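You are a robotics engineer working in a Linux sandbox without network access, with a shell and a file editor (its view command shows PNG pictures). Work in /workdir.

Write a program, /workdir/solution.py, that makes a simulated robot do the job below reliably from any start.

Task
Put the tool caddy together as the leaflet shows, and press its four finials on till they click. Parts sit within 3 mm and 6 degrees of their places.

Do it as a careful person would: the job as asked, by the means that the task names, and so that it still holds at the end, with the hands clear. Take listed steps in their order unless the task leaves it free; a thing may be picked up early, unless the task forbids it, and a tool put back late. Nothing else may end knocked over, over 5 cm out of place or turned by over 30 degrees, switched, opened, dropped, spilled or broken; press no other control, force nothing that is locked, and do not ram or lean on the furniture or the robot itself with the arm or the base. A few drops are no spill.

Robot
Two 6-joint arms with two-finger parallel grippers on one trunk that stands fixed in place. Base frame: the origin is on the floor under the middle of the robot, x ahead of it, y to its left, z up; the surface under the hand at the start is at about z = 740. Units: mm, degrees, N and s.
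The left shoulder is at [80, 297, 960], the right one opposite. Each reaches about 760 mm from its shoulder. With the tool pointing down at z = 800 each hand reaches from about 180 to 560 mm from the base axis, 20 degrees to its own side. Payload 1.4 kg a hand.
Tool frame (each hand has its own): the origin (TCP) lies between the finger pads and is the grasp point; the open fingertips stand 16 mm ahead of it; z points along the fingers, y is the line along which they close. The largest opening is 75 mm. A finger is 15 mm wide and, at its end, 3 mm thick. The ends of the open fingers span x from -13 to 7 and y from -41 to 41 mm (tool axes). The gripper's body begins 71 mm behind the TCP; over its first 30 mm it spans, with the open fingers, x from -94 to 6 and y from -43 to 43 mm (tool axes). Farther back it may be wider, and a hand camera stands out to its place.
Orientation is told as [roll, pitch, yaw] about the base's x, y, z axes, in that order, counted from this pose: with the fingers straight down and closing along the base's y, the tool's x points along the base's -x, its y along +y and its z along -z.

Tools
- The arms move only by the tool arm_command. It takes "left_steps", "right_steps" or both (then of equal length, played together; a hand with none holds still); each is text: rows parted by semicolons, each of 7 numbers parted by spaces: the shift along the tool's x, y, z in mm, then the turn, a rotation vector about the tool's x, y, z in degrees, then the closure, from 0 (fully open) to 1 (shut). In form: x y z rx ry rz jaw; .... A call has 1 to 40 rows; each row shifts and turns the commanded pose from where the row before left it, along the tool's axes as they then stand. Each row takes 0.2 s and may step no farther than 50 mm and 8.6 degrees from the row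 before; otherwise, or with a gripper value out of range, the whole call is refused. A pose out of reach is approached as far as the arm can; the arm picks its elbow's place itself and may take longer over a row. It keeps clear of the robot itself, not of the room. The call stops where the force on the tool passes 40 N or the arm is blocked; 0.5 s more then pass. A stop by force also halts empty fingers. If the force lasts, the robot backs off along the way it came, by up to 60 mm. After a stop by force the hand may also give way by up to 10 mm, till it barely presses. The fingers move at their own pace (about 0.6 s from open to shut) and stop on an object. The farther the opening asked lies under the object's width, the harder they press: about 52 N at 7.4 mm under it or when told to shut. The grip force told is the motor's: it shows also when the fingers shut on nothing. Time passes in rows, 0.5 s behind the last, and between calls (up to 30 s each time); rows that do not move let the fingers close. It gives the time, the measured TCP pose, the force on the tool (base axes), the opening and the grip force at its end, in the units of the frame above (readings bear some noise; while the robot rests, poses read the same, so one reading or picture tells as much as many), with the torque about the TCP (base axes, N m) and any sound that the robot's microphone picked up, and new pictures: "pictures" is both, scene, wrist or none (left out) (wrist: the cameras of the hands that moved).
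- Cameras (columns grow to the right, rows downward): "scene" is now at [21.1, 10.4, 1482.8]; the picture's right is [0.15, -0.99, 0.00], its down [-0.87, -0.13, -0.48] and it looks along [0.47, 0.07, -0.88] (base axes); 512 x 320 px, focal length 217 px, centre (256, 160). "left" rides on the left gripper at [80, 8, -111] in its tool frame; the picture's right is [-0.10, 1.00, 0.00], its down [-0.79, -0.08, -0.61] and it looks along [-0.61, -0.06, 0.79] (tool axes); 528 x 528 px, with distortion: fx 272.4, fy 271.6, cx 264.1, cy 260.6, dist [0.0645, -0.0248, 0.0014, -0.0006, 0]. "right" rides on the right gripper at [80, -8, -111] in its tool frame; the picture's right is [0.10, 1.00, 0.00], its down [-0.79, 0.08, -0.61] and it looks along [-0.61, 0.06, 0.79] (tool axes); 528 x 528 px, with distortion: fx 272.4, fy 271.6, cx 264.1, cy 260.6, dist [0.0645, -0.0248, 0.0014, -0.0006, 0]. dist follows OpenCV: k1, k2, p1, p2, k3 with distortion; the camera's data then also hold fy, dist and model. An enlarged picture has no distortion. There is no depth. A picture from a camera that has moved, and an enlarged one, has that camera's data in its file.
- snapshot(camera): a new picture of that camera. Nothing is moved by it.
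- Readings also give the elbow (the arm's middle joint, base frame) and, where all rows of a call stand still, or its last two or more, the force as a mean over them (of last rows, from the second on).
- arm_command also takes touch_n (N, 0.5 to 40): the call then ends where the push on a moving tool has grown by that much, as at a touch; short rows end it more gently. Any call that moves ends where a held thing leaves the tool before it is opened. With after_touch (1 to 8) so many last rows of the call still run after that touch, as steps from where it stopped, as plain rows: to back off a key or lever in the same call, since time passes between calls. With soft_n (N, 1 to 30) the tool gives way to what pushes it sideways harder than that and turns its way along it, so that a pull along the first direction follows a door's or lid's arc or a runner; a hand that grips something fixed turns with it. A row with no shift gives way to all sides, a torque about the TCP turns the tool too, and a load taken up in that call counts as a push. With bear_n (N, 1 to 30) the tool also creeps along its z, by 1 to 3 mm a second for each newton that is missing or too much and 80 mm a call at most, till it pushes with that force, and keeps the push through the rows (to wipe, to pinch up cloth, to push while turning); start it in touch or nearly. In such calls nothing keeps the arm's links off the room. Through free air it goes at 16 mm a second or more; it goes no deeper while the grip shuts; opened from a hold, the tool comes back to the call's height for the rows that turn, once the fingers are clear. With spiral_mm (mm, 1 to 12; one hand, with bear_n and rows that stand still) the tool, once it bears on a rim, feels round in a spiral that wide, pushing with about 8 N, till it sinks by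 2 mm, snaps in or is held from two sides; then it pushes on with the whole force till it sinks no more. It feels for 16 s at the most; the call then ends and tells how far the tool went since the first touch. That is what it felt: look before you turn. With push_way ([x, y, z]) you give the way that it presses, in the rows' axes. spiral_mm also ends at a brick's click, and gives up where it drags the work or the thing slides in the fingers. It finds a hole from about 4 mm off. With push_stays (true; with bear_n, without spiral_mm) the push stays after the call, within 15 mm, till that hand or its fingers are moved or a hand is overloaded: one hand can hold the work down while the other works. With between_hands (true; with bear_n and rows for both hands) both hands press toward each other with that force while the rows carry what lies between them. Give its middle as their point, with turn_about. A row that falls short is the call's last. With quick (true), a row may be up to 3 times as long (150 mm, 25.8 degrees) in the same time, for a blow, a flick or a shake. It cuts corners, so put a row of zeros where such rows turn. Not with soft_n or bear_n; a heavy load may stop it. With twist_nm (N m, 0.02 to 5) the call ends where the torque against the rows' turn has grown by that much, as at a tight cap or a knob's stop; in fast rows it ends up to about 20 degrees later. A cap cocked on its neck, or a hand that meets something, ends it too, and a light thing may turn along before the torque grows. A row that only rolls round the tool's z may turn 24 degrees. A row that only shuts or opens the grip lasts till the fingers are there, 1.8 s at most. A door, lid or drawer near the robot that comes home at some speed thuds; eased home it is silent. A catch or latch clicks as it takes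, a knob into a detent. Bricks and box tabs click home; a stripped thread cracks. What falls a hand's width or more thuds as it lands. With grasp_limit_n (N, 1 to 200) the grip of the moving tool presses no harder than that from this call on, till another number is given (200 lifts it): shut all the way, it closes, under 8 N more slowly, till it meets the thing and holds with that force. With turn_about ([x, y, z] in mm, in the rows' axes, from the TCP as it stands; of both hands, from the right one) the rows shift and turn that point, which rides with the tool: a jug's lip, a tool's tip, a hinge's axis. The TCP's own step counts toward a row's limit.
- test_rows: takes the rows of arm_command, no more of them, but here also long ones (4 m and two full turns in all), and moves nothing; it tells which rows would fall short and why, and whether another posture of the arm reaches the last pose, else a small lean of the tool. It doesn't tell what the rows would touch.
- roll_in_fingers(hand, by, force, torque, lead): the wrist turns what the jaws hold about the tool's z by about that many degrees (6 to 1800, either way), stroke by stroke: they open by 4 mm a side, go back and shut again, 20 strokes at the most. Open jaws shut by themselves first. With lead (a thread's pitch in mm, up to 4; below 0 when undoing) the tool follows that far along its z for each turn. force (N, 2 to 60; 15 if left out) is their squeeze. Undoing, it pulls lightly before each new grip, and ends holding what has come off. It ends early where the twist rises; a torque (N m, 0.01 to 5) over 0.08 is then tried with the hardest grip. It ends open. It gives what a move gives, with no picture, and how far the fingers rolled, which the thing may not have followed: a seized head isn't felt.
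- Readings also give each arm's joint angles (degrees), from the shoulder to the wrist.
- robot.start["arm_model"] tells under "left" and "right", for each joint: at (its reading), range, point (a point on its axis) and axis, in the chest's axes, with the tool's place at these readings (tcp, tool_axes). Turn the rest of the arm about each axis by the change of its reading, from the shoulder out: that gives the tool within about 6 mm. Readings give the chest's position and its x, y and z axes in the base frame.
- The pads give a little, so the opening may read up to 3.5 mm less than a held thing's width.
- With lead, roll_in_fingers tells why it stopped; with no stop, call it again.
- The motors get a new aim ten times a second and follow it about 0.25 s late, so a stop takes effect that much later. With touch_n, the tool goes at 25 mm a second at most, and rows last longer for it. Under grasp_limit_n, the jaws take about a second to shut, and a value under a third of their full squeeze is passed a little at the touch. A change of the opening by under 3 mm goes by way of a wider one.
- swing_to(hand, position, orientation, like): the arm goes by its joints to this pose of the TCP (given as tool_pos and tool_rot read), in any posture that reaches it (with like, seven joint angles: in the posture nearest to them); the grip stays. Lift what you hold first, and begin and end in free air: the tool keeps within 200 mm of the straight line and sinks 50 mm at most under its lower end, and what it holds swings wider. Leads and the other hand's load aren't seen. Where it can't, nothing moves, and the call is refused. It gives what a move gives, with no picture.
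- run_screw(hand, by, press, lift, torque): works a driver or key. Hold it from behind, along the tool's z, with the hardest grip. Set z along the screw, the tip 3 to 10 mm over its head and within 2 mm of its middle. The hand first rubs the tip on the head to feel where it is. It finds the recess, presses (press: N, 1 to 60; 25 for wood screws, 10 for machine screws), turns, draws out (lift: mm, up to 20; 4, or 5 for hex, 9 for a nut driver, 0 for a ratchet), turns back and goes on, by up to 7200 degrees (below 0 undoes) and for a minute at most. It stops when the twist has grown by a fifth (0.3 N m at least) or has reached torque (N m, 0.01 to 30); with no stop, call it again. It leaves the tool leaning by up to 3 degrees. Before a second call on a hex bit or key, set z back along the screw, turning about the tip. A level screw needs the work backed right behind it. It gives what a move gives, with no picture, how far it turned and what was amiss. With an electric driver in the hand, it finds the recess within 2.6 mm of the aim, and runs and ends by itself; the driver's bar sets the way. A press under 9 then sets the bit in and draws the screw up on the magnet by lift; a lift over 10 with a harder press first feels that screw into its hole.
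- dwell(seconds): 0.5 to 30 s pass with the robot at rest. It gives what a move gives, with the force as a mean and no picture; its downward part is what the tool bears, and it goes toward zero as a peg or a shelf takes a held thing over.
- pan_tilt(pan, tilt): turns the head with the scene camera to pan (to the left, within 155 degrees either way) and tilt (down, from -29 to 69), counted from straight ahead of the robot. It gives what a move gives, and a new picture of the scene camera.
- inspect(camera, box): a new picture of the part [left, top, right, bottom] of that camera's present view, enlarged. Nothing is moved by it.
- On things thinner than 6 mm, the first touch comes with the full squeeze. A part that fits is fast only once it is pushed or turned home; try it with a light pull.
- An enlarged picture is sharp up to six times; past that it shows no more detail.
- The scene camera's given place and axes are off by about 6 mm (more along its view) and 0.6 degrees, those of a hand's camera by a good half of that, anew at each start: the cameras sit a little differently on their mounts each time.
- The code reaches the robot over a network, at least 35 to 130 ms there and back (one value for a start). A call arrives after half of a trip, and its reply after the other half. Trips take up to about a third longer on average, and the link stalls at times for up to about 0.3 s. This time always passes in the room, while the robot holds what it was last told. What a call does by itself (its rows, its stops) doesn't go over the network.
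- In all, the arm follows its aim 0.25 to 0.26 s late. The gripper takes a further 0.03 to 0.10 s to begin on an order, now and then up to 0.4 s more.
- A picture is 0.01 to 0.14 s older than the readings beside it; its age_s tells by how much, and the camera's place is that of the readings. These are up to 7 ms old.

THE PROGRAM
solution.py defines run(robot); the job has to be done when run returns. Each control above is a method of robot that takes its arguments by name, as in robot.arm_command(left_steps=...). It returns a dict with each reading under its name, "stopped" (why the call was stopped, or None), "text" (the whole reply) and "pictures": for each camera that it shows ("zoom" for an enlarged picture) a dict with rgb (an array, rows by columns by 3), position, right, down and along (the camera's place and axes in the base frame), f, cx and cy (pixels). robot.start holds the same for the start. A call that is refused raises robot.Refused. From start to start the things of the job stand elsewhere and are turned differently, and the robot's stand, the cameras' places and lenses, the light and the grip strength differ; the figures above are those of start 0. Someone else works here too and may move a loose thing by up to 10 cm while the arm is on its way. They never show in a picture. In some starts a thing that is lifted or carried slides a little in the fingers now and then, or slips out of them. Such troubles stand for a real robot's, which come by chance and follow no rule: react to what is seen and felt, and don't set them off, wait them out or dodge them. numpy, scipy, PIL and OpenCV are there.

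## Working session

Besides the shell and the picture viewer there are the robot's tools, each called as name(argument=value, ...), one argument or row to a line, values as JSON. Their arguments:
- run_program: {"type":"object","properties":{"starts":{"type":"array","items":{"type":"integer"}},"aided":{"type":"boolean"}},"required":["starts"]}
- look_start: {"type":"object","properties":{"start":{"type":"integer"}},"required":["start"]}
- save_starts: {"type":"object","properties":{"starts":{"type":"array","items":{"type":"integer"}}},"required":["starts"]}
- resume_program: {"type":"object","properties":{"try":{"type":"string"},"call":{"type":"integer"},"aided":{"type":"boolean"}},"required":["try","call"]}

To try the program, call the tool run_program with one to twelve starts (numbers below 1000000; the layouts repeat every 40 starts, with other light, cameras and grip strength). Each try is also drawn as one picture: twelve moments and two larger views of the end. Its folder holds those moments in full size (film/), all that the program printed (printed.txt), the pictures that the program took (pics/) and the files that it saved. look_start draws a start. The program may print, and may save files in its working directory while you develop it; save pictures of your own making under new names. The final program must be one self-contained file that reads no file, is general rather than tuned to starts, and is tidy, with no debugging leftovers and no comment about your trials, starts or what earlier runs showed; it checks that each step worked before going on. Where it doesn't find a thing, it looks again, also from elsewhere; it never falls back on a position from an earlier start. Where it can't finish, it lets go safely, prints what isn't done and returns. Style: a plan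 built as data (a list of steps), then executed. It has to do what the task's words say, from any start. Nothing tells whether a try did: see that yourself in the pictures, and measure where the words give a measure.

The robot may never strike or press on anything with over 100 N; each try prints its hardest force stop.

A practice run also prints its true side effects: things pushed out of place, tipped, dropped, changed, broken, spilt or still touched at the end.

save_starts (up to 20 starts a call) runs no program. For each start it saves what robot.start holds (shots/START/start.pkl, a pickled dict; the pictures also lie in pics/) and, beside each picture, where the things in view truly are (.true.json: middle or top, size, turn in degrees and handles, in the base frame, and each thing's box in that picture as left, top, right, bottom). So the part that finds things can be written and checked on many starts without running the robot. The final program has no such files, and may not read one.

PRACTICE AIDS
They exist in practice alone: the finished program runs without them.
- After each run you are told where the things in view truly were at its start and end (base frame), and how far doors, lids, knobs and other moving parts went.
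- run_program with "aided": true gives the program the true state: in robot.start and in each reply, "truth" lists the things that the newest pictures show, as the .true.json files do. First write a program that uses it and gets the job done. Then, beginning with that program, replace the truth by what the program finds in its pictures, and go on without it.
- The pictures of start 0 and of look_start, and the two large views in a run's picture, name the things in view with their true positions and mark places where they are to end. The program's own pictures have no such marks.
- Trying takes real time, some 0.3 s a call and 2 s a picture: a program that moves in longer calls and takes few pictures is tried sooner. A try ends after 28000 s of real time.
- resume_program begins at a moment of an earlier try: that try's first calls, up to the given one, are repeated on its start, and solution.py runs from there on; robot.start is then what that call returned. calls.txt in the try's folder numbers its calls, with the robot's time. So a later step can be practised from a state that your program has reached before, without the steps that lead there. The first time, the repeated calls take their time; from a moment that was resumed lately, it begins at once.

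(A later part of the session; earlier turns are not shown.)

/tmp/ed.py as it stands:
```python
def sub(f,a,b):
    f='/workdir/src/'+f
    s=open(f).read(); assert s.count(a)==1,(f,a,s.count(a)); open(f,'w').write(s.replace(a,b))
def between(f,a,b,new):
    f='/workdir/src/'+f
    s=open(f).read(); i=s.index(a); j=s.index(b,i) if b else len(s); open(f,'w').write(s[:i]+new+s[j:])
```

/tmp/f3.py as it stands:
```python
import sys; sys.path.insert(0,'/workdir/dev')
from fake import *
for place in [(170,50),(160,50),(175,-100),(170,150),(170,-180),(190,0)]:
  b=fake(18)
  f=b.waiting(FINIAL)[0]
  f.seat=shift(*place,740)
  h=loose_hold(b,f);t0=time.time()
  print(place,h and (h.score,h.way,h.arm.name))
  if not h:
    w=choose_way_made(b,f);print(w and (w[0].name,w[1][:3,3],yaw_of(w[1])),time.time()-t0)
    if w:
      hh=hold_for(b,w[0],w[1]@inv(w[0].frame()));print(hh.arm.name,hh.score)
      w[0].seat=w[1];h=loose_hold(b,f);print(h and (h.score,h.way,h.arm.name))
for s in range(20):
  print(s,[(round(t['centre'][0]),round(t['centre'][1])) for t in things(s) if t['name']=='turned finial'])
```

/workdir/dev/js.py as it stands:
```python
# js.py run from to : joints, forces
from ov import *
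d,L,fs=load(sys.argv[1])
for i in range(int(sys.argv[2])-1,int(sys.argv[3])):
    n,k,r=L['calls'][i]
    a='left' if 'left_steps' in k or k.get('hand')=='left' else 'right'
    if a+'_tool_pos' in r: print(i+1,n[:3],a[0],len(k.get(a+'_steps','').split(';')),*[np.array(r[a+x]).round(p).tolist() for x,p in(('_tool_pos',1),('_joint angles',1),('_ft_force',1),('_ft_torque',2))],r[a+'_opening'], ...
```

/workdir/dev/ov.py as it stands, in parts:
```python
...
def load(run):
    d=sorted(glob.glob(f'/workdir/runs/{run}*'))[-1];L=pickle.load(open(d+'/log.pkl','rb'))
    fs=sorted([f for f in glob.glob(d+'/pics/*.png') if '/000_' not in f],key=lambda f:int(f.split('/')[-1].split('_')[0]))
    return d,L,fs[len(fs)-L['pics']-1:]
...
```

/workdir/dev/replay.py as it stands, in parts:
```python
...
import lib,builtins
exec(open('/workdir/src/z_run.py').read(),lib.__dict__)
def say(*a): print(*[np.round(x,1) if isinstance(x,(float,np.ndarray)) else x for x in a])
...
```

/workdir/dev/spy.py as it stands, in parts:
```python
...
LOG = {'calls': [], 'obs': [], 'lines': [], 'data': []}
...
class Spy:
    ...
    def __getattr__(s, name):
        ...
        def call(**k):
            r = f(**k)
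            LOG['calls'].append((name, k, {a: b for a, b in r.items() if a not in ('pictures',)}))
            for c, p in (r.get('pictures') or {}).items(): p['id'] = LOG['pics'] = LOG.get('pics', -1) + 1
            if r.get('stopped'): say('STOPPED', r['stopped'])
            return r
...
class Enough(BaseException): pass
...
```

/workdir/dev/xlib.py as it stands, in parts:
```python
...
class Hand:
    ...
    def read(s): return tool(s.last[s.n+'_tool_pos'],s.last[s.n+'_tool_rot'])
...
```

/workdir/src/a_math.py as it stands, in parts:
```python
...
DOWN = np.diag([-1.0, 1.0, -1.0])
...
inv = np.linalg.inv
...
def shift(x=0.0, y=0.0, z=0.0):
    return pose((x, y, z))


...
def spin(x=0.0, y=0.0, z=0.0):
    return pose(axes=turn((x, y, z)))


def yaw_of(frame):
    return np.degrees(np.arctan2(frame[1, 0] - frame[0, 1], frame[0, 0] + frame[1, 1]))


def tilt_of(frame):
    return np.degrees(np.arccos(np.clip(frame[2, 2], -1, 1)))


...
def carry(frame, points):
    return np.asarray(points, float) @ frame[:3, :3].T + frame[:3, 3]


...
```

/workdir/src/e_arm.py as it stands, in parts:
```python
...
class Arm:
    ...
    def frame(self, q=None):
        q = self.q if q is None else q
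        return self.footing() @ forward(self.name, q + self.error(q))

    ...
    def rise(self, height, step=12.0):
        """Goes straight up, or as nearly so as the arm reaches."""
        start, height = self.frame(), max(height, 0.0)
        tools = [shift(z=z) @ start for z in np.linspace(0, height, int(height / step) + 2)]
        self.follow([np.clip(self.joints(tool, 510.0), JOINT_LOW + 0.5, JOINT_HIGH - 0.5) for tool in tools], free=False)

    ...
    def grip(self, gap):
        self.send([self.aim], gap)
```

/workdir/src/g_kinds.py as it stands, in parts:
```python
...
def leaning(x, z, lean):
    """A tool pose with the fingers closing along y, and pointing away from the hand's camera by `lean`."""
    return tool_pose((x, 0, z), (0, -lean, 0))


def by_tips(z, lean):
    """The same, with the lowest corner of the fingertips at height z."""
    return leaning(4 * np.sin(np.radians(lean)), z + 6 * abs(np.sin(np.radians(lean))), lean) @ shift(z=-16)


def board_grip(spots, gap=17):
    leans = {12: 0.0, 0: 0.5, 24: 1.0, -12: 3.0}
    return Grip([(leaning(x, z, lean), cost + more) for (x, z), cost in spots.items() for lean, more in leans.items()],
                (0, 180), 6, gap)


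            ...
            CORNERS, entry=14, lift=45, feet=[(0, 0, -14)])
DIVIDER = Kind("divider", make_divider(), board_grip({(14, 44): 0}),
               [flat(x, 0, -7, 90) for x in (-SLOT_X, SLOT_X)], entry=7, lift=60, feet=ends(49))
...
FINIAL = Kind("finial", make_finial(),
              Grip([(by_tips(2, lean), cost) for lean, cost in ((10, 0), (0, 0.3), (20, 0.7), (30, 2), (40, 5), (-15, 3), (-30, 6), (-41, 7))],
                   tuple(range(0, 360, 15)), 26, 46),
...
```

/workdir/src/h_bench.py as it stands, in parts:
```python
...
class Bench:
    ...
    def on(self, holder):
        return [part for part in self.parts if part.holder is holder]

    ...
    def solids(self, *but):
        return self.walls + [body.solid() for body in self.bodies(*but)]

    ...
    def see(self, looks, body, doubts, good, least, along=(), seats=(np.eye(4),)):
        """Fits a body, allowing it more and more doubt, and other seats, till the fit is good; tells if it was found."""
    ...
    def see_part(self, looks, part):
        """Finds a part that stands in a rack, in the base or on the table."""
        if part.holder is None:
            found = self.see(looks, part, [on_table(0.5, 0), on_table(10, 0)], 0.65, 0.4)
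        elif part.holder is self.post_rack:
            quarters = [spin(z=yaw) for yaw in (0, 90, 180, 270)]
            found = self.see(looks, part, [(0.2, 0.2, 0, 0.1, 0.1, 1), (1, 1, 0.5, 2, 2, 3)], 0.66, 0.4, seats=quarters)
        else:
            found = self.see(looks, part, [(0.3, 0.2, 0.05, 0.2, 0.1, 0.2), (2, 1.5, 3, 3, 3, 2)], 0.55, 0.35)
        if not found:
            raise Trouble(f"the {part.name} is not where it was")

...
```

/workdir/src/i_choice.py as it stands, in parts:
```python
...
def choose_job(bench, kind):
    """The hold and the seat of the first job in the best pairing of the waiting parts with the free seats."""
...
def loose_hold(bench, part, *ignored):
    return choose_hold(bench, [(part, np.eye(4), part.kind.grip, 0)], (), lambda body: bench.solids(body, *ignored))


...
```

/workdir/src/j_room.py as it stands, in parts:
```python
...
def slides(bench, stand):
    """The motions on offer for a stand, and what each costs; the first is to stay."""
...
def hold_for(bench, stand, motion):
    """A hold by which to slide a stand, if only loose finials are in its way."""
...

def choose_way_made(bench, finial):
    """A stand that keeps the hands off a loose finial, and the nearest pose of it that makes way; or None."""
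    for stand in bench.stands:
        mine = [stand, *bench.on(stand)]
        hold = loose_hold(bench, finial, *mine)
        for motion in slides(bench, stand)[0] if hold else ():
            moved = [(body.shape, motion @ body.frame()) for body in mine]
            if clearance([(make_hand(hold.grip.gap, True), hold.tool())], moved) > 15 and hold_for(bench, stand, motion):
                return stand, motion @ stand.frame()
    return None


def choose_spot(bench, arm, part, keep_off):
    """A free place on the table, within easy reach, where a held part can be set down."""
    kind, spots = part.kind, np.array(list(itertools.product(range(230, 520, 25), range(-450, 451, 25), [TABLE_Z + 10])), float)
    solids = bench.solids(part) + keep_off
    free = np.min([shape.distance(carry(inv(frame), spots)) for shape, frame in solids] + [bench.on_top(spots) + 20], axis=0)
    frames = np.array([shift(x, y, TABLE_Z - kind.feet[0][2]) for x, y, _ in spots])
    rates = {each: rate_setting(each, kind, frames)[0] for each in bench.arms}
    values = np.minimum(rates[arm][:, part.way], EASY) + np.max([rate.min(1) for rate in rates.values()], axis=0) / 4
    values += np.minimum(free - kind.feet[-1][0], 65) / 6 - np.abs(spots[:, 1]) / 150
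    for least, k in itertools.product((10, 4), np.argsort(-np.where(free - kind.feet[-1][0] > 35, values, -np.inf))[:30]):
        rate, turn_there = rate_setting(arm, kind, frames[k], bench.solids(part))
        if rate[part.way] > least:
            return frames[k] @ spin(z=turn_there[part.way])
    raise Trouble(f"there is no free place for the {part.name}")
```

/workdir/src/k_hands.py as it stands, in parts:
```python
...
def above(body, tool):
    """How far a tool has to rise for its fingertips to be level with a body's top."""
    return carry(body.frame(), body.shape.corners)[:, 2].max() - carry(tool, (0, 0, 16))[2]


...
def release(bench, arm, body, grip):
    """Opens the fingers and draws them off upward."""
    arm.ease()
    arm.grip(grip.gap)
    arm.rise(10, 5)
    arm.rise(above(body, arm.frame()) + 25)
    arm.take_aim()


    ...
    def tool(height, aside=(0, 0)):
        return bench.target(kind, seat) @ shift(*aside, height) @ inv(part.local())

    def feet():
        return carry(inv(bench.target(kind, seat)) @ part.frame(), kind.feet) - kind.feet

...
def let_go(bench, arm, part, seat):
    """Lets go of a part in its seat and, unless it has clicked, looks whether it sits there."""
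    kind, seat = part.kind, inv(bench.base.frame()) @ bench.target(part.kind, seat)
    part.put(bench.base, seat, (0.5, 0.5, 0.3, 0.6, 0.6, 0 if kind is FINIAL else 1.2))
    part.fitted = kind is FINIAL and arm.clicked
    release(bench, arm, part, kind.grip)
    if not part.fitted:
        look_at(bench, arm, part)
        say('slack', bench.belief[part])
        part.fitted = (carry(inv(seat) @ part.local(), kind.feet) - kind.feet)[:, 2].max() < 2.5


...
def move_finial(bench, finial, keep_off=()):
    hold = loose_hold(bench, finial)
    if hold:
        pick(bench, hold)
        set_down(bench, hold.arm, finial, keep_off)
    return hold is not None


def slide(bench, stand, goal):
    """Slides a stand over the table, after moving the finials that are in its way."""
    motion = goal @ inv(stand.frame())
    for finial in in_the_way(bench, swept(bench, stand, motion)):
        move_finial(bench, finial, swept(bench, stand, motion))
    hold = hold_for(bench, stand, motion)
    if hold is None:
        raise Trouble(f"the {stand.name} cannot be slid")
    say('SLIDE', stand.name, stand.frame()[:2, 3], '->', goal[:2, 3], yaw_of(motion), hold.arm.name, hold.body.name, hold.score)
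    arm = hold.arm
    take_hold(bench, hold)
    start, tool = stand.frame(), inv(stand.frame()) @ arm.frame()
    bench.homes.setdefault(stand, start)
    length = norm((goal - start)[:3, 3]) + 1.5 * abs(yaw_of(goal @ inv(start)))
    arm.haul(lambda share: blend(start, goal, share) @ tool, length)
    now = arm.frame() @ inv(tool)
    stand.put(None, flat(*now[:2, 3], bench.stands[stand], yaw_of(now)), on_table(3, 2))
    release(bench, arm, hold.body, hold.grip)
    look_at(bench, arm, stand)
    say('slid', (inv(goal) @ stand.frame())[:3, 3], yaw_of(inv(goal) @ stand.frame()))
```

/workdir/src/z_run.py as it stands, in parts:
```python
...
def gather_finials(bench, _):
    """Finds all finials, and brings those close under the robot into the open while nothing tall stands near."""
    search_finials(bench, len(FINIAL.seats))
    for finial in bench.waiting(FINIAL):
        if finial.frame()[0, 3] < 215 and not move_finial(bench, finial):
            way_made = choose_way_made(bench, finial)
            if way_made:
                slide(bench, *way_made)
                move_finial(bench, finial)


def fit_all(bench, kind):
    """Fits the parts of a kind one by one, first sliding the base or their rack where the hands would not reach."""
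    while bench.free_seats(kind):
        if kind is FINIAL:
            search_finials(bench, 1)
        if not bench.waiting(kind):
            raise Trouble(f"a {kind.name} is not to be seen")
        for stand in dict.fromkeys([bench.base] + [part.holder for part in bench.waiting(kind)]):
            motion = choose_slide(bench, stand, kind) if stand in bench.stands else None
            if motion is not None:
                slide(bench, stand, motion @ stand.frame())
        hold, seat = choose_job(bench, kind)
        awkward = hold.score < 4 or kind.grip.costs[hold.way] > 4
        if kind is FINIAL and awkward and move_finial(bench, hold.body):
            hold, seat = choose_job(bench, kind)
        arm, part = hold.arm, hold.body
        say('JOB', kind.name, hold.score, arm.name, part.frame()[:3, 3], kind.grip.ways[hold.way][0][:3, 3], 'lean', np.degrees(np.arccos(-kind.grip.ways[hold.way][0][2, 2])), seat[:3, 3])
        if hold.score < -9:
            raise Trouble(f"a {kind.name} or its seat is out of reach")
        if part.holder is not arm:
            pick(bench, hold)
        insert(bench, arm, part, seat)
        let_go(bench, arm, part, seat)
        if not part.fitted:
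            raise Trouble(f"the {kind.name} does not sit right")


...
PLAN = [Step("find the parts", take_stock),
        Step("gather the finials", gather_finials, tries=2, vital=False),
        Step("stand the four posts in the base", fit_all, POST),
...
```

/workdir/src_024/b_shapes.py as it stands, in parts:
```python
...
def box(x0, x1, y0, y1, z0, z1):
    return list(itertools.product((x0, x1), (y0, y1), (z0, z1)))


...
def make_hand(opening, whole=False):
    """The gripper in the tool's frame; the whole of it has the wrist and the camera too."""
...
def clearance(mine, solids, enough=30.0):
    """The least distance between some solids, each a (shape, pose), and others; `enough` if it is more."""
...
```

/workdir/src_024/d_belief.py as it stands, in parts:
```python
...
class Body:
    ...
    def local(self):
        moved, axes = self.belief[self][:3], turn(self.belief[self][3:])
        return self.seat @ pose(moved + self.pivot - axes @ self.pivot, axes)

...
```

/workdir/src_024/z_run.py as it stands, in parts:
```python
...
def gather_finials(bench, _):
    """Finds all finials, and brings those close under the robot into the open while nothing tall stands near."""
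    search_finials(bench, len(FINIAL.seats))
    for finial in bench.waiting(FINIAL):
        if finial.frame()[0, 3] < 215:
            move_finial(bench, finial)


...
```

```bash
cd /workdir && sed -n 1,95p runs/026_start138/log.txt | cut -c1-170
```

```text
[0] obs0 l fingers s=0.78 [-0.2  2.1 -3. ] [-0.1 -0.1 -0.2] 0.5s
[0] obs1 r fingers s=0.89 [-1.7 -0.2 -2. ] [0.1 0.2 0. ] 0.4s
[8] obs2 h base s=0.93 [-2.3 -2.1 -8.4] [ 0.2 -0.2  0.6] 0.5s
[8] obs3 h base s=0.93 [ 2.3  2.1 -8.4] [-0.2  0.2  0.6] 0.3s
[9] obs4 h panel rack s=0.78 [-4.9  4.6 -0.2] [ 0.2 -0.1  1.1] 0.5s
[10] obs5 h post rack s=0.85 [ 2.3 -2.3  0.6] [-0.2  0.1 -1.6] 0.7s
[10] obs6 h post rack s=0.67 [-2.3  2.3  0.5] [ 0.2 -0.1 -1.6] 0.7s
[10] base [360.95  55.21 756.  ] -35.45
[10] panel rack [420.79 308.67 760.  ] -98.84
[10] post rack [ 310.54 -272.29  760.  ] -61.57
[10] finial [ 510.   -257.91  740.  ] 0.0
[10] finial [ 352.5  -124.21  740.  ] 0.0
[16] obs7 r finial s=0.72 [ 9.5 15.7  6.4] [-1.4  1.3  0.5] 0.6s
[19] obs8 r finial s=0.84 [ 0.7 -0.2 -0.5] [0.7 0.6 0.3] 0.2s
[19] pre-grasp 0 [1.03 0.07 0.78]
[20] down [ 0.3   1.53 -0.43] [-0.28  0.06  0.03]
[22] opening 25.0
[26] obs9 r finial s=0.97 [0.4 0.  1.3] [-0. -0. -0.] 0.3s
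[35] obs10 r finial s=0.88 [-0.1  1.   1.7] [ 0.4  0.3 -0.5] 0.3s
[35] SLIDE base [360.95  55.21] -> [420.95  55.21] -30.0 left base 12.26
[38] obs11 l base s=0.89 [ 5.  -5.   1.7] [-2.5 -1.6  1. ] 0.9s
[41] obs12 l base s=0.82 [ 0.2 -0.2 -0.2] [-0.1 -0.   0. ] 0.4s
[41] pre-grasp 0 [-0.02 -0.84  0.91]
[42] down [ 0.51  0.81 -0.17] [-0.12  0.06 -0.06]
[44] opening 48.6
[45] haul 0.08 [ 0.   -0.08  0.09 -0.31  0.13 -1.06] [-0.33 -0.33 -0.05] 48.6 [-5.5, 1.5, 0.8]
[46] haul 0.16 [-0.07  0.12 -0.32 -0.05 -0.07 -0.39] [-1.64  0.68 -0.35] 48.6 [-7.5, 1.4, 3.0]
[47] haul 0.26 [ 0.17 -0.07 -0.02 -0.18  0.06  0.48] [-0.63  1.61 -0.44] 48.6 [-6.8, 3.2, 2.4]
[48] haul 0.39 [-0.15  0.19 -0.37 -0.03 -0.18 -0.08] [-2.    0.56 -0.13] 48.6 [-6.6, 2.6, 0.7]
[49] haul 0.64 [-0.14 -0.15  0.08 -0.52  0.66 -0.37] [-3.22 -1.61 -0.08] 48.6 [-7.0, 2.2, 2.9]
[50] haul 0.89 [-0.08 -0.24  0.35 -0.37  0.13 -0.19] [-0.61 -0.84 -0.28] 48.6 [-8.2, 2.1, 0.6]
[51] haul 1.0 [ 0.1   0.22 -0.47  0.28 -0.01  0.25] [-0.48  1.3  -0.15] 48.6 [-9.5, 3.2, 1.0]
[52] haul 1.0 [ 0.08 -0.1   0.17  0.   -0.08  0.63] [ 0.92  0.8  -0.13] 48.6 [-7.7, 3.1, -0.3]
[58] obs13 l base s=0.80 [ 0.  -1.   1.3] [-0.2 -0.1  0.2] 0.6s
[58] slid [-0.43  0.37  0.  ] -0.37
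[61] obs14 l finial s=0.74 [10.2 10.9  0.4] [-0.  0.  0.] 0.5s
[64] obs15 l finial s=0.75 [1.  0.1 0.5] [-0.  -0.   0.1] 0.3s
[64] pre-grasp 0 [-1.76 -2.52 -1.2 ]
[67] obs16 l finial s=0.75 [0.1 0.  0.6] [-0.  0.  0.] 0.3s
[67] pre-grasp 0 [-1.83 -2.36 -0.19]
[68] down [ 1.48 -0.56 -4.65] [ 0.12  0.34 -0.26]
[72] obs17 l finial s=0.77 [ 0.5 -0.1  0.5] [-0.  -0.   0.1] 0.3s
[72] pre-grasp 0.0 [-0.02 -0.76  0.47]
[73] down [ 0.62  0.44 -3.78] [ 0.06 -0.08  0.09]
[77] obs18 l finial s=0.73 [ 0.1 -0.1  0.4] [-0.1 -0.   0. ] 0.3s
[77] pre-grasp 1.3 [-0.65 -1.32 -1.07]
[78] down [ 0.78  0.88 -4.35] [ 0.13  0.09 -0.22]
[82] obs19 l finial s=0.79 [-0.1 -0.4  0.6] [-0.  0.  0.] 0.3s
[82] pre-grasp -1.3 [0.18 0.44 0.59]
[83] down [ 1.65 -1.49 -4.6 ] [ 0.01  0.46 -0.48]
[87] obs20 l finial s=0.74 [ 0.3 -0.2  0.4] [-0. -0.  0.] 0.3s
[87] pre-grasp 2.3 [-1.32 -1.02  0.46]
[88] down [ 0.94  3.27 -4.2 ] [-0.13  0.08 -0.28]
[92] obs21 l finial s=0.77 [ 0.3 -0.   0.4] [ 0.  -0.   0.1] 0.3s
[92] pre-grasp -2.3 [ 0.04 -0.24  0.78]
[93] down [ 1.99 -0.94 -4.01] [-0.2   0.33 -0.66]
[94] TROUBLE the fingers did not get round the finial 
[105] obs22 h base s=0.94 [ 0.3 -0.4 -0.2] [-0.  -0.   1.9] 0.4s
[106] obs23 h panel rack s=0.77 [ 0.9  0.3 -0. ] [ 0. -0.  1.] 0.6s
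[107] obs24 h post rack s=0.85 [ 1.5 -0.5  0.1] [-0.   0.  -1.8] 0.9s
[107] base [419.58  52.2  756.  ] -66.17
[107] panel rack [425.09 306.66 760.  ] -99.03
[107] post rack [ 312.96 -273.99  760.  ] -61.75
[107] finial [ 510.   -257.91  740.  ] 0.0
[107] finial [ 352.5  -124.21  740.  ] 0.0
[107] finial [280.1  -75.66 740.  ] -30.13
[107] finial [171.29  47.55 740.  ] 0.0
[110] obs25 r finial s=0.79 [-3.8  1.3  0.9] [ 0.4 -0.1  0.1] 0.5s
[113] obs26 r finial s=0.86 [-1.3  1.1 -0.3] [ 0.6 -0.2  0.8] 0.3s
[113] pre-grasp 0 [-1.66 -0.27 -1.95]
[115] down [ 1.29 -0.29 -1.79] [-0.11  0.43  0.37]
[117] opening 20.8
[117] TROUBLE the fingers did not shut on the finial 
[129] obs27 h base s=0.94 [-0.5 -1.1 -0.1] [-0.  -0.   1.8] 0.3s
[130] obs28 h panel rack s=0.77 [ 0.6 -0.5  0. ] [0. 0. 1.] 0.6s
[131] obs29 h post rack s=0.84 [-1.4  0.2  0.1] [-0.   0.  -1.8] 0.8s
[131] base [418.84  52.47 756.  ] -66.17
[131] panel rack [424.39 306.98 760.  ] -99.02
[131] post rack [ 312.21 -273.77  760.  ] -61.75
[131] finial [ 510.   -257.91  740.  ] 0.0
[131] finial [ 352.5  -124.21  740.  ] 0.0
[131] finial [281.56 -76.43 740.  ] -30.13
[131] finial [169.73  48.69 740.  ] 0.0
[131] JOB post 12.7 right [ 353.4  -350.41  760.  ] [-1.  0. 60.] lean 15.0 [ 83. -53.   0.]
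[134] obs30 r post rack s=0.83 [ 2.9 -2.4 -3.3] [-0.6 -0.7  0.5] 0.7s
[134] obs31 r post s=0.86 [0.1 0.  0. ] [ 0.  -0.  -0.1] 0.2s
[137] obs32 r post rack s=0.80 [-0.9 -0.1 -0.2] [-0.   0.   0.3] 0.5s
[137] obs33 r post s=0.83 [0.1 0.  0. ] [-0.  -0.1  0. ] 0.3s
[137] pre-grasp 0 [-1.18  0.36  0.51]
[138] down [ 0.42 -1.26  0.87] [ 0.1  -0.2   0.26]
[140] opening 21.4
[144] obs34 r base s=0.94 [-2.4 -1.4 -4.5] [-0.6 -0.   0.7] 0.6s
[145] obs35 l base s=0.91 [0.9 0.2 1.2] [ 0.1 -0.2  0. ] 0.4s
[146] obs36 l base s=0.84 [-0.3 -0.2  0. ] [0.1 0.1 0. ] 0.3s
[146] obs37 r+l post s=0.79 [-0.5  0.5  1. ] [ 0.4 -0.1 -0.3] 0.4s
```

```bash
cd /workdir/dev && python js.py 026_start138 61 75 | cut -c1-200; python js.py 026_start138 110 118 | cut -c1-200; cat cr.py | head -30; python - <<'E'
from ov import *
L=load('026_start138')
import inspect; print(inspect.getsource(load)); print(inspect.getsource(sight))
E
```

```text
62 arm l 6 [196.7, 48.3, 796.0] [40.6, 52.4, 0.0, 94.6, 66.8, 61.1, 34.1] [6.0, -2.6, -3.7] [0.01, 0.0, -0.07] 45.6 
63 arm l 8 [201.4, 40.9, 789.7] [41.1, 53.0, 0.0, 93.5, 64.9, 60.9, 34.1] [-4.3, 2.9, 2.5] [-0.05, 0.12, -0.01] 45.6 
65 arm l 3 [197.7, 46.2, 798.5] [40.7, 51.7, 0.0, 94.7, 66.4, 60.8, 33.9] [4.3, -3.3, -3.3] [0.02, -0.1, 0.03] 45.6 
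66 arm l 8 [200.6, 40.8, 789.6] [41.3, 52.8, 0.0, 93.8, 64.7, 61.1, 34.3] [-4.1, 4.5, 2.5] [-0.01, 0.09, -0.03] 45.6 
68 arm l 10 [175.4, 42.4, 765.6] [43.5, 54.3, 0.0, 99.2, 57.8, 59.4, 36.8] [4.5, 0.4, 5.9] [-0.15, -0.86, 0.22] 45.4 
69 arm l 9 [200.7, 42.3, 790.2] [41.0, 53.0, 0.0, 93.7, 65.1, 61.1, 34.2] [0.9, -1.0, -2.4] [-0.05, -0.01, 0.09] 45.6 
70 arm l 3 [198.3, 45.4, 799.7] [40.7, 51.5, 0.0, 94.6, 66.5, 60.7, 33.9] [2.7, -3.3, -2.9] [0.03, -0.13, 0.0] 45.6 
71 arm l 8 [199.4, 42.6, 790.1] [41.1, 52.9, 0.0, 93.9, 65.2, 61.1, 34.5] [-5.1, 2.9, 3.3] [-0.03, 0.12, -0.05] 45.6 
73 arm l 10 [175.7, 43.5, 764.5] [43.5, 54.2, 0.0, 99.5, 57.5, 59.7, 36.5] [4.9, 0.1, 5.3] [-0.1, -0.63, 0.15] 45.4 
74 arm l 9 [199.1, 44.3, 789.1] [40.9, 53.4, 0.0, 93.8, 65.4, 61.0, 34.1] [-0.9, -0.8, -4.2] [-0.09, -0.02, 0.08] 45.8 
75 arm l 3 [199.4, 46.4, 801.3] [40.5, 51.4, 0.0, 94.4, 67.0, 60.8, 33.7] [3.9, -3.4, -2.0] [0.07, -0.15, 0.06] 45.8 
111 arm r 8 [202.5, 43.1, 799.8] [49.7, 66.7, 0.0, 63.7, 81.6, 57.7, 40.5] [5.6, 4.3, -3.3] [-0.01, -0.05, 0.08] 45.9 
112 arm r 8 [205.2, 48.7, 796.4] [50.0, 66.9, 0.0, 63.1, 80.1, 57.8, 40.8] [-4.6, -5.3, 3.6] [0.04, 0.08, 0.02] 45.9 
114 arm r 10 [178.0, 47.5, 768.7] [52.8, 66.7, 0.0, 70.8, 71.7, 56.8, 42.7] [4.6, 2.3, 4.4] [-0.05, -0.72, 0.15] 45.8 
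115 arm r 5 [177.8, 48.5, 768.8] [52.8, 66.7, 0.0, 70.8, 71.7, 56.6, 43.0] [2.3, -1.3, 4.9] [0.16, -0.59, -0.15] 45.7 
116 arm r 3 [178.3, 48.4, 769.1] [52.8, 66.6, 0.0, 70.7, 71.7, 56.6, 43.0] [-0.7, -2.0, -0.1] [0.0, -0.05, 0.01] 45.7 
117 arm r 1 [177.6, 48.6, 771.2] [52.7, 66.6, 0.0, 70.6, 72.2, 56.2, 43.0] [2.0, 1.4, -0.3] [-0.05, 0.02, 0.0] 20.8 
118 arm r 3 [177.6, 48.6, 771.2] [52.7, 66.6, 0.0, 70.6, 72.2, 56.2, 43.0] [-0.5, -2.2, -0.1] [0.04, -0.04, 0.01] 20.8 
# cr.py run half scale obs... : crops round the observed thing, with edge match colours
from ov import *
d,L,fs=load(sys.argv[1]);ims=[];H=int(sys.argv[2]);sc=float(sys.argv[3])
for a in sys.argv[4:]:
    k,j=(a.split(':')+['0'])[:2];v,th,oth,o=sight(d,L,fs,int(k),int(j))
    u=v.pixels(carry(th[0][1],th[0][0].corners));c=np.clip(((u.min(0)+u.max(0))/2).astype(int),H,v.size-H)
    im=cv2.resize(np.clip(v.rgb,0,255).astype(np.uint8),None,fx=sc,fy=sc,interpolation=cv2.INTER_CUBIC);p,n=edge_samples(v,th,oth)
    if len(p):
      off,cl=edge_offsets(v,p,n,2)
      for u,x,b in zip(v.pixels(p),off,cl):
        g=b*np.exp(-.5*(x/.7)**2);cv2.circle(im,tuple(int(round((x+.5)*sc-.5)) for x in u),1,(int(255*(1-g)),int(255*g),255*(1-g)),-1)
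    im=im[int((c[1]-H)*sc):int((c[1]+H)*sc),int((c[0]-H)*sc):int((c[0]+H)*sc)].copy();cv2.putText(im,f"{a} {o['score']:.2f}",(3,14),0,.5,(255,255,0),1);ims.append(im)
save(ims,max(1,int(1300/(2*H*sc))))
def load(run):
    d=sorted(glob.glob(f'/workdir/runs/{run}*'))[-1];L=pickle.load(open(d+'/log.pkl','rb'))
    fs=sorted([f for f in glob.glob(d+'/pics/*.png') if '/000_' not in f],key=lambda f:int(f.split('/')[-1].split('_')[0]))
    return d,L,fs[len(fs)-L['pics']-1:]

def sight(d,L,fs,k,j=-1):
    o=L['obs'][k];i=o['ids'][j]
    v=View(loadpic(fs[i] if isinstance(i,int) else d+f"/pics/000_{o['cam']}.png"));v.frame=o['eyes'][j] if 'eyes' in o else o['eye']
    return v,[(shape_of(n),f) for n,f in o['things']],[(shape_of(n,w),f) for n,f,w in o['others']],o
```

```bash
cd /workdir/dev && python - <<'E'
from ov import *
d,L,fs=load('026_start138')
for k in (13,15,16,26):
    o=L['obs'][k]
    print(k,[(n,f[:3,3],round(yaw_of(f))) for n,f in o['things']])
    for n,f,w in o['others']:
        if n in('left','right','base'): print('   ',n,f[:3,3],Rotation.from_matrix(f[:3,:3]@(DOWN if n!='base' else np.eye(3))).as_euler('xyz',degrees=True))
o=L['obs'][16];H=[f for n,f,w in o['others'] if n=='left'][0];B=[f for n,f,w in o['others'] if n=='base'][0]
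H=H@shift(z=39)
print(carry(H,box(-94,-94,-43,43,-101,-71)[:4]),carry(H,[(0,0,16)]),carry(B,box(-102,102,-72,72,0,0))[::2])
E
python cr.py 026_start138 264 1.2 16 26
```

```text
13 [('base', array([421.11,  55.75, 756.  ]), -66)]
    left [419.14  57.43 789.03] [ 0.96  0.65 23.72]
    right [ 264.82 -267.48 1011.52] [ -6.51 -44.94  81.61]
15 [('finial', array([170.94,  47.41, 740.  ]), 0)]
    left [206.17  45.   786.93] [-0.88 40.69 -0.7 ]
    right [ 254.42 -275.5  1014.65] [  3.33 -46.5   60.23]
    base [420.98  55.34 756.  ] [  0.     0.   -65.84]
16 [('finial', array([170.94,  47.55, 740.  ]), 0)]
    left [205.49  45.23 786.18] [-0.63 40.36 -0.73]
    right [ 254.42 -275.5  1014.65] [  3.33 -46.5   60.23]
    base [420.99  55.27 756.  ] [  0.     0.   -65.85]
26 [('finial', array([169.66,  48.73, 740.  ]), 0)]
    left [ 292.18  317.71 1001.65] [ -5.74 -42.61 -58.86]
    right [205.41  48.29 787.48] [-0.17 41.19 -1.16]
    base [418.74  52.51 756.  ] [  0.     0.   -66.17]
[[317.02   1.49 772.9 ]
 [297.59   1.41 750.04]
 [317.51  87.49 772.18]
 [298.08  87.41 749.32]] [[169.87  45.08 744.27]] [[313.56 118.89 756.  ]
 [444.96 177.8  756.  ]
 [397.02 -67.26 756.  ]
 [528.42  -8.35 756.  ]]
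```

View /workdir/pics/m.png

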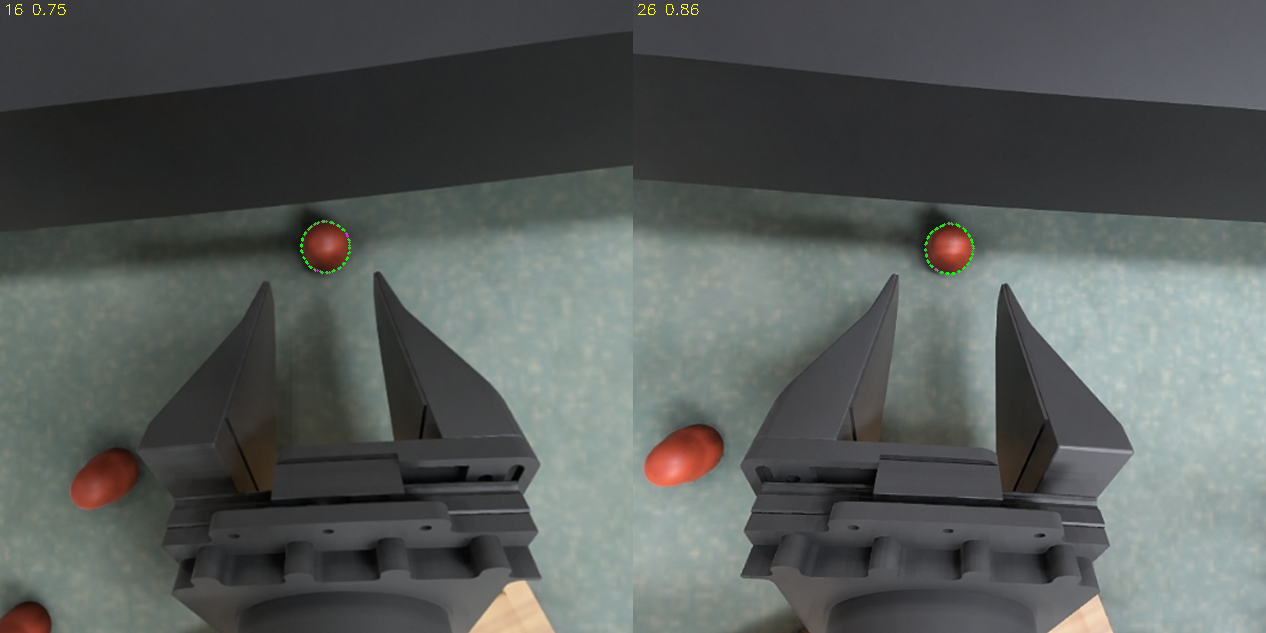

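```bash
cd /workdir && grep -n -B14 -A3 'SHORT' runs/026_start86/log.txt | cut -c1-220 | head -50; grep -c SHORT runs/026_start*/log.txt; python /tmp/q4.py 026; grep -n -B6 -A3 TROUBLE runs/026_start128/log.txt | cut -c1-160
```

```text
618-[574] obs357 l base s=0.60 [0.  0.2 0.1] [ 0. -0. -0.] 0.6s
619-[574] obs358 r+l finial s=0.76 [ 3.7  0.2 -0.1] [0.2 0.1 0. ] 0.4s
620-[574] obs359 r+l finial s=0.76 [ 3.7  0.2 -0.2] [0.3 0.2 0. ] 0.7s
621-[574] obs360 r+l post s=0.87 [-0.  0. -0.] [-0. -0.  0.] 0.3s
622-[574] feet 2 [ 1.24  1.02 53.31] held [ 3.67  0.09 -0.08  0.21  0.11  0.01]
623-[576] settled (0, 0) [-0.49 -0.92 17.47]
624-[578] obs361 r base s=0.58 [ 0.6  0.2 -0.1] [ 0.   0.1 -0.1] 1.7s
625-[579] obs362 l base s=0.60 [-0.  -0.5 -0.1] [-0. -0.  0.] 0.6s
626-[579] obs363 r+l finial s=0.61 [-0.3 -0.   0.2] [-0.1 -0.1 -0. ] 0.4s
627-[579] obs364 r+l finial s=0.62 [-0.4 -0.1  0.3] [-0.1 -0.1 -0. ] 1.2s
628-[579] obs365 r+l post s=0.80 [ 0.  0. -0.] [-0.  -0.  -0.1] 0.6s
629-[579] feet 2 [-0.44 -0.44 17.09] held [ 3.37  0.05  0.09  0.14  0.06 -0.  ]
630-[580] lower -7.0 [ 0.5  -0.42  0.39] 7.4
631-[581] eased [-0.1  -0.84  1.08]
632:[588] SHORT 86.85 ["row 20 (row 20: the arm would meet the robot's body; short by 5.0 mm and 5.0 degrees)"]
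633-[589] TROUBLE the left arm fell short by 87 mm 
634-[600] obs366 h base s=0.67 [-1.2 -0.7 -0. ] [ 0.   0.  -1.6] 1.2s
635-[601] obs367 h panel rack s=0.93 [ 1.1 -0.9  0. ] [ 0.   0.  -0.5] 0.5s
runs/026_start122/log.txt:0
runs/026_start128/log.txt:0
runs/026_start138/log.txt:0
runs/026_start80/log.txt:0
runs/026_start81/log.txt:0
runs/026_start83/log.txt:0
runs/026_start84/log.txt:0
runs/026_start85/log.txt:0
runs/026_start86/log.txt:1
runs/026_start87/log.txt:0
runs/026_start90/log.txt:0
runs/026_start91/log.txt:0
0 179 xy pct [0.63 0.93 1.48 1.91] z [-3.29 -1.04  0.01  0.85  2.39]
1 104 xy pct [0.72 1.08 1.44 1.93] z [-3.28 -0.93 -0.17  0.83  1.77]
2 56 xy pct [0.68 1.03 1.42 2.  ] z [-2.84 -0.89  0.23  0.96  2.39]
3 29 xy pct [0.61 0.98 1.62 1.81] z [-2.26 -0.72 -0.13  1.4   2.98]
4 15 xy pct [0.72 1.07 1.59 2.04] z [-2.19 -1.1  -0.31  0.73  2.3 ]
5 68 xy pct [0.66 1.02 1.41 1.85] z [-2.56 -0.47  0.17  0.83  2.71]
post 48 misses 3 err<1.3: n,miss 47 3.0  >1.3: 4 0.0
divider 24 misses 0 err<1.3: n,miss 23 0.0  >1.3: 1 0.0
long 24 misses 1 err<1.3: n,miss 46 1.0  >1.3: 3 0.0
short 24 misses 2 err<1.3: n,miss 48 2.0  >1.3: 2 0.0
handle 16 misses 40 err<1.3: n,miss 46 29.0  >1.3: 16 11.0
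finial 46 misses 0 err<1.3: n,miss 42 0.0  >1.3: 1 0.0
20-[19] opening 24.2
21-[23] obs9 r finial s=0.91 [0.5 0.  0.5] [-0. -0. -0.] 0.3s
22-[32] obs10 r finial s=0.80 [ 0.  -0.8  0.7] [-0.1  0.4  0.1] 0.3s
23-[34] obs11 r finial s=0.79 [ 1.6 10.3  0.6] [ 0.1 -0.2  0.3] 0.5s
24-[37] obs12 r finial s=0.05 [-0. -0. -0.] [-0.  0.  0.] 0.5s
25-[37] obs13 r finial s=0.04 [-0. -0. -0.] [-0.  0.  0.] 0.4s
26:[37] TROUBLE the finial is not where it was 
27-[48] obs14 h base s=0.84 [-0.7 -0.6 -0. ] [ 0.  -0.   0.2] 0.5s
28-[49] obs15 h panel rack s=0.78 [-0.6  1.  -0.1] [ 0.   0.  -0.3] 0.7s
29-[50] obs16 h post rack s=0.85 [-1.7 -3.  -0. ] [-0.1  0.  -0.2] 0.8s
```

```bash
cd /workdir/dev && python js.py 026_start86 582 591 | cut -c1-200; python - <<'E'
from ov import *
d,L,fs=load('026_start86')
c=L['calls'][587];print(c[0],c[2]['text'][:900])
E
```

```text
582 arm r 3 [247.6, 80.4, 846.9] [62.5, 33.2, 0.0, 91.4, 43.3, 75.3, -50.9] [-1.2, -3.4, -0.4] [0.03, -0.05, -0.01] 22.7 
583 arm r 1 [247.6, 80.5, 846.9] [62.6, 33.2, 0.0, 91.4, 43.3, 75.4, -50.9] [-1.1, -2.1, -0.9] [0.02, 0.02, 0.03] 45.8 
584 arm r 5 [246.4, 81.7, 853.9] [62.7, 33.1, 0.0, 89.8, 45.4, 75.3, -50.8] [-0.6, -0.5, -2.9] [0.05, -0.08, 0.02] 45.8 
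585 arm r 6 [246.7, 82.7, 887.7] [62.7, 31.8, 0.0, 84.0, 53.1, 75.1, -50.9] [1.2, 0.4, -2.2] [-0.02, -0.12, 0.03] 45.8 
586 swi r 1 [247.2, 82.4, 887.6] [62.6, 31.8, 0.0, 83.9, 53.2, 75.2, -50.9] [-0.6, 0.1, 0.1] [0.01, 0.01, -0.02] 45.8 
587 arm r 19 [240.2, -230.9, 1010.3] [-5.8, -21.6, 0.0, 119.2, 79.1, 45.4, -71.0] [2.0, 1.4, 3.1] [-0.07, -0.01, -0.08] 75.0 
588 arm l 37 [221.5, 285.9, 896.8] [-21.2, -5.1, 0.0, 135.0, 59.4, 59.9, -18.0] [-0.6, 1.5, 2.7] [-0.08, -0.02, -0.05] 45.6 
589 swi l 1 [222.2, 285.9, 896.6] [-21.3, -5.1, 0.0, 135.0, 59.2, 59.9, -17.4] [-0.2, 0.1, 0.4] [0.0, -0.04, 0.02] 45.6 
590 arm l 3 [222.3, 286.3, 896.5] [-21.5, -5.1, 0.0, 135.0, 59.2, 59.9, -17.4] [-0.5, -1.0, 0.1] [-0.01, -0.01, 0.0] 45.6 
591 arm l 9 [222.0, 286.2, 916.9] [-21.3, -7.7, 0.0, 132.1, 64.1, 60.0, -17.3] [-1.3, -0.2, -3.3] [-0.07, -0.11, -0.02] 45.6 
arm_command t: 1159.7
left_tool_pos: [221.5, 285.9, 896.8]
left_tool_rot: [-31.4, 0.0, 5.7]
left_ft_force: [-0.6, 1.5, 2.7]
left_ft_torque: [-0.08, -0.02, -0.05]
left_opening: 45.6
left_gripper_force: 0.1
left_joint angles: [-21.2, -5.1, 0.0, 135.0, 59.4, 59.9, -18.0]
left_elbow: [57.2, 299.4, 1222.4]
left hand out of reach, approached as far as the arm can: row 20 (row 20: the arm would meet the robot's body; short by 5.0 mm and 5.0 degrees)
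right_tool_pos: [239.5, -230.5, 1010.2]
right_tool_rot: [14.1, -43.0, 60.8]
right_ft_force: [3.1, 0.5, 0.8]
right_ft_torque: [-0.11, -0.02, -0.04]
right_opening: 75.0
right_gripper_force: 0.1
right_joint angles: [-5.9, -21.6, 0.0, 119.3, 79.2, 45.2, -71.0]
right_elbow: [-18.6, -289.9, 1205.5]
left joints allow a turn about the tool's z of: [110.0, 0.0]
chest position: [-0.0, -0.0, 959.8]
chest axes: [[1.0, 0.0, 0.0], [0.0, 1.0, 0.0], [0.0, 0.0, 1.0]]
head pan, 
```

```bash
cd /workdir && cat > /tmp/e2.py <<'E'
exec(open('/tmp/ed.py').read())
sub('g_kinds.py','''    return leaning(4 * np.sin(np.radians(lean)), z + 6 * abs(np.sin(np.radians(lean))), lean) @ shift(z=-16)''',
'''    sine = np.sin(np.radians(lean))
    return leaning((4 if lean > 0 else 11) * sine, z + 6 * abs(sine), lean) @ shift(z=-16)''')
sub('g_kinds.py','(-41, 7)','(-37, 7)')
sub('g_kinds.py','board_grip({(14, 44): 0})','board_grip({(14, 44): 0}, gap=30)')
sub('e_arm.py','''        """Goes straight up, or as nearly so as the arm reaches."""
        start, height = self.frame(), max(height, 0.0)
        tools = [shift(z=z) @ start for z in np.linspace(0, height, int(height / step) + 2)]
''','''        """Goes straight up, or as nearly so as the arm reaches, starting slowly."""
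        start, height = self.frame(), max(height, 0.0)
        tools = [shift(z=z) @ start for z in np.unique(np.minimum(np.r_[0, 3, 7:height + step:step], height))]
''')
sub('k_hands.py','''    arm.rise(10, 5)
    arm.rise(above(body, arm.frame()) + 25)
''','''    arm.rise(above(body, arm.frame()) + 28, 10)
''')
sub('k_hands.py','''        part.fitted = (carry(inv(seat) @ part.local(), kind.feet) - kind.feet)[:, 2].max() < 2.5
''','''        off = inv(seat) @ part.local()
        part.fitted = (carry(off, kind.feet) - kind.feet)[:, 2].max() < 2.5 and tilt_of(off) < 5
''')
sub('h_bench.py','''            found = self.see(looks, part, [(0.3, 0.2, 0.05, 0.2, 0.1, 0.2), (2, 1.5, 3, 3, 3, 2)], 0.55, 0.35)
''','''            leans = [spin(x=lean) for lean in ((0, 15, -15) if part.kind is DIVIDER else (0,))]
            found = self.see(looks, part, [(0.3, 0.2, 0.05, 0.2, 0.1, 0.2), (2, 1.5, 3, 3, 3, 2)], 0.55, 0.35, seats=leans)
''')
sub('j_room.py','np.where(free - kind.feet[-1][0] > 35, values, -np.inf)','np.where(free - kind.feet[-1][0] / 2 > 35, values, -np.inf)')
sub('k_hands.py','''def slide(bench, stand, goal):''','''def bring_out(bench, finial):
    """Moves a finial into the open, first sliding away a stand that keeps the hands off it."""
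    way_made = None if loose_hold(bench, finial) else choose_way_made(bench, finial)
    if way_made:
        slide(bench, *way_made)
    return move_finial(bench, finial)


def slide(bench, stand, goal):''')
sub('z_run.py','''        if finial.frame()[0, 3] < 215 and not move_finial(bench, finial):
            way_made = choose_way_made(bench, finial)
            if way_made:
                slide(bench, *way_made)
                move_finial(bench, finial)
''','''        if finial.frame()[0, 3] < 215:
            bring_out(bench, finial)
''')
sub('z_run.py','''awkward and move_finial(bench, hold.body):
            hold, seat = choose_job(bench, kind)
''','''awkward and bring_out(bench, hold.body):
            hold, seat = choose_job(bench, kind)
''')
sub('z_run.py','gather_finials, tries=2','gather_finials, tries=3')
E
python /tmp/e2.py; python - <<'E'
s=open('/workdir/dev/spy.py').read()
s=s.replace("            r = f(**k)\n","            if LOG['calls'] and len(LOG['calls']) > globals().get('MOST_CALLS', 880): raise Enough()\n            r = f(**k)\n")
open('/workdir/dev/spy.py','w').write(s)
E
cd dev; python /tmp/f3.py | head -14; grep -n "rise(" ../src/*.py
```

```text
(170, 50) (np.float64(-4.667869688394871), np.int64(7), 'left')
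(160, 50) None
None 0.06560039520263672
(175, -100) (np.float64(-1.0868531269233257), np.int64(7), 'right')
(170, 150) (np.float64(-4.42706083604171), np.int64(7), 'left')
(170, -180) None
('post rack', array([ 403.18, -272.09,  760.  ]), np.float64(-61.0)) 0.20854926109313965
right 8.20187915887654
(np.float64(-3.4600180158342986), np.int64(7), 'right')
(190, 0) (np.float64(0.5356392346945045), np.int64(6), 'left')
0 [(561, 34), (245, 214), (251, -160), (249, -79)]
1 [(422, -11), (576, -121), (357, -78), (622, -287)]
2 [(403, -122), (663, -145), (537, -322)]
3 [(456, -185), (518, -460), (389, -134), (459, -454)]
../src/e_arm.py:206:    def rise(self, height, step=12.0):
../src/k_hands.py:95:    arm.rise(above(body, arm.frame()) + 28, 10)
../src/k_hands.py:116:    arm.rise(lift - 20)
../src/k_hands.py:184:        arm.rise(kind.entry + HOVER + 5 - feet()[:, 2].min(), 6)
../src/z_run.py:19:            arm.rise(925 - arm.frame()[2, 3])
```

```bash
cd /workdir && cat > /tmp/e3.py <<'E'
exec(open('/tmp/ed.py').read())
between('j_room.py','def choose_way_made(','def choose_spot(','''def choose_way_made(bench, finial):
    """A stand that keeps the hands off a loose finial, and the nearest pose of it that makes way; or None."""
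    def free(hold, solids, needed):
        return hold and clearance([(make_hand(hold.grip.gap, True), hold.tool())], solids) > needed

    if not free(loose_hold(bench, finial), bench.solids(finial), 3):
        for stand in bench.stands:
            mine = [stand, *bench.on(stand)]
            hold = loose_hold(bench, finial, *mine)
            for motion in slides(bench, stand)[0][1:] if free(hold, bench.solids(finial, *mine), 3) else ():
                if free(hold, [(body.shape, motion @ body.frame()) for body in mine], 15) and hold_for(bench, stand, motion):
                    return stand, motion @ stand.frame()
    return None


''')
sub('k_hands.py','way_made = None if loose_hold(bench, finial) else choose_way_made(bench, finial)','way_made = choose_way_made(bench, finial)')
E
python /tmp/e3.py; sed -n '/^def choose_way_made/,/^def choose_spot/p' src/j_room.py | tail -8; cd dev; sed -i 's/  if not h:/  if 1:/' /tmp/f3.py; python /tmp/f3.py | head -24; cat > /tmp/x1.py <<'E'
PLAN = PLAN[:2]
MOST_CALLS = 220
E
cd ..; ./build.sh /tmp/x1.py
```

```text
            hold = loose_hold(bench, finial, *mine)
            for motion in slides(bench, stand)[0][1:] if free(hold, bench.solids(finial, *mine), 3) else ():
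                if free(hold, [(body.shape, motion @ body.frame()) for body in mine], 15) and hold_for(bench, stand, motion):
                    return stand, motion @ stand.frame()
    return None


def choose_spot(bench, arm, part, keep_off):
(170, 50) (np.float64(-4.667869688394871), np.int64(7), 'left')
('base', array([423.,  55., 756.]), np.float64(85.00000000000003)) 0.12393832206726074
left 12.140946574890545
(np.float64(-3.5308189647350905), np.int64(7), 'left')
(160, 50) None
None 0.056175947189331055
(175, -100) (np.float64(-1.0868531269233257), np.int64(7), 'right')
None 0.02147221565246582
(170, 150) (np.float64(-4.42706083604171), np.int64(7), 'left')
('base', array([393.,  -5., 756.]), np.float64(145.0)) 0.10223937034606934
left 12.326199199267231
(np.float64(-3.4786234376485807), np.int64(7), 'left')
(170, -180) None
('post rack', array([ 403.18, -272.09,  760.  ]), np.float64(-61.0)) 0.21821212768554688
right 8.20187915887654
(np.float64(-3.4600180158342986), np.int64(7), 'right')
(190, 0) (np.float64(0.5356392346945045), np.int64(6), 'left')
None 0.02372908592224121
0 [(561, 34), (245, 214), (251, -160), (249, -79)]
1 [(422, -11), (576, -121), (357, -78), (622, -287)]
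2 [(403, -122), (663, -145), (537, -322)]
3 [(456, -185), (518, -460), (389, -134), (459, -454)]
4 [(548, -312), (274, -453), (324, -334), (298, -63)]
5 [(384, 23), (481, 27), (456, -319), (311, -7)]
2037 solution.py
```

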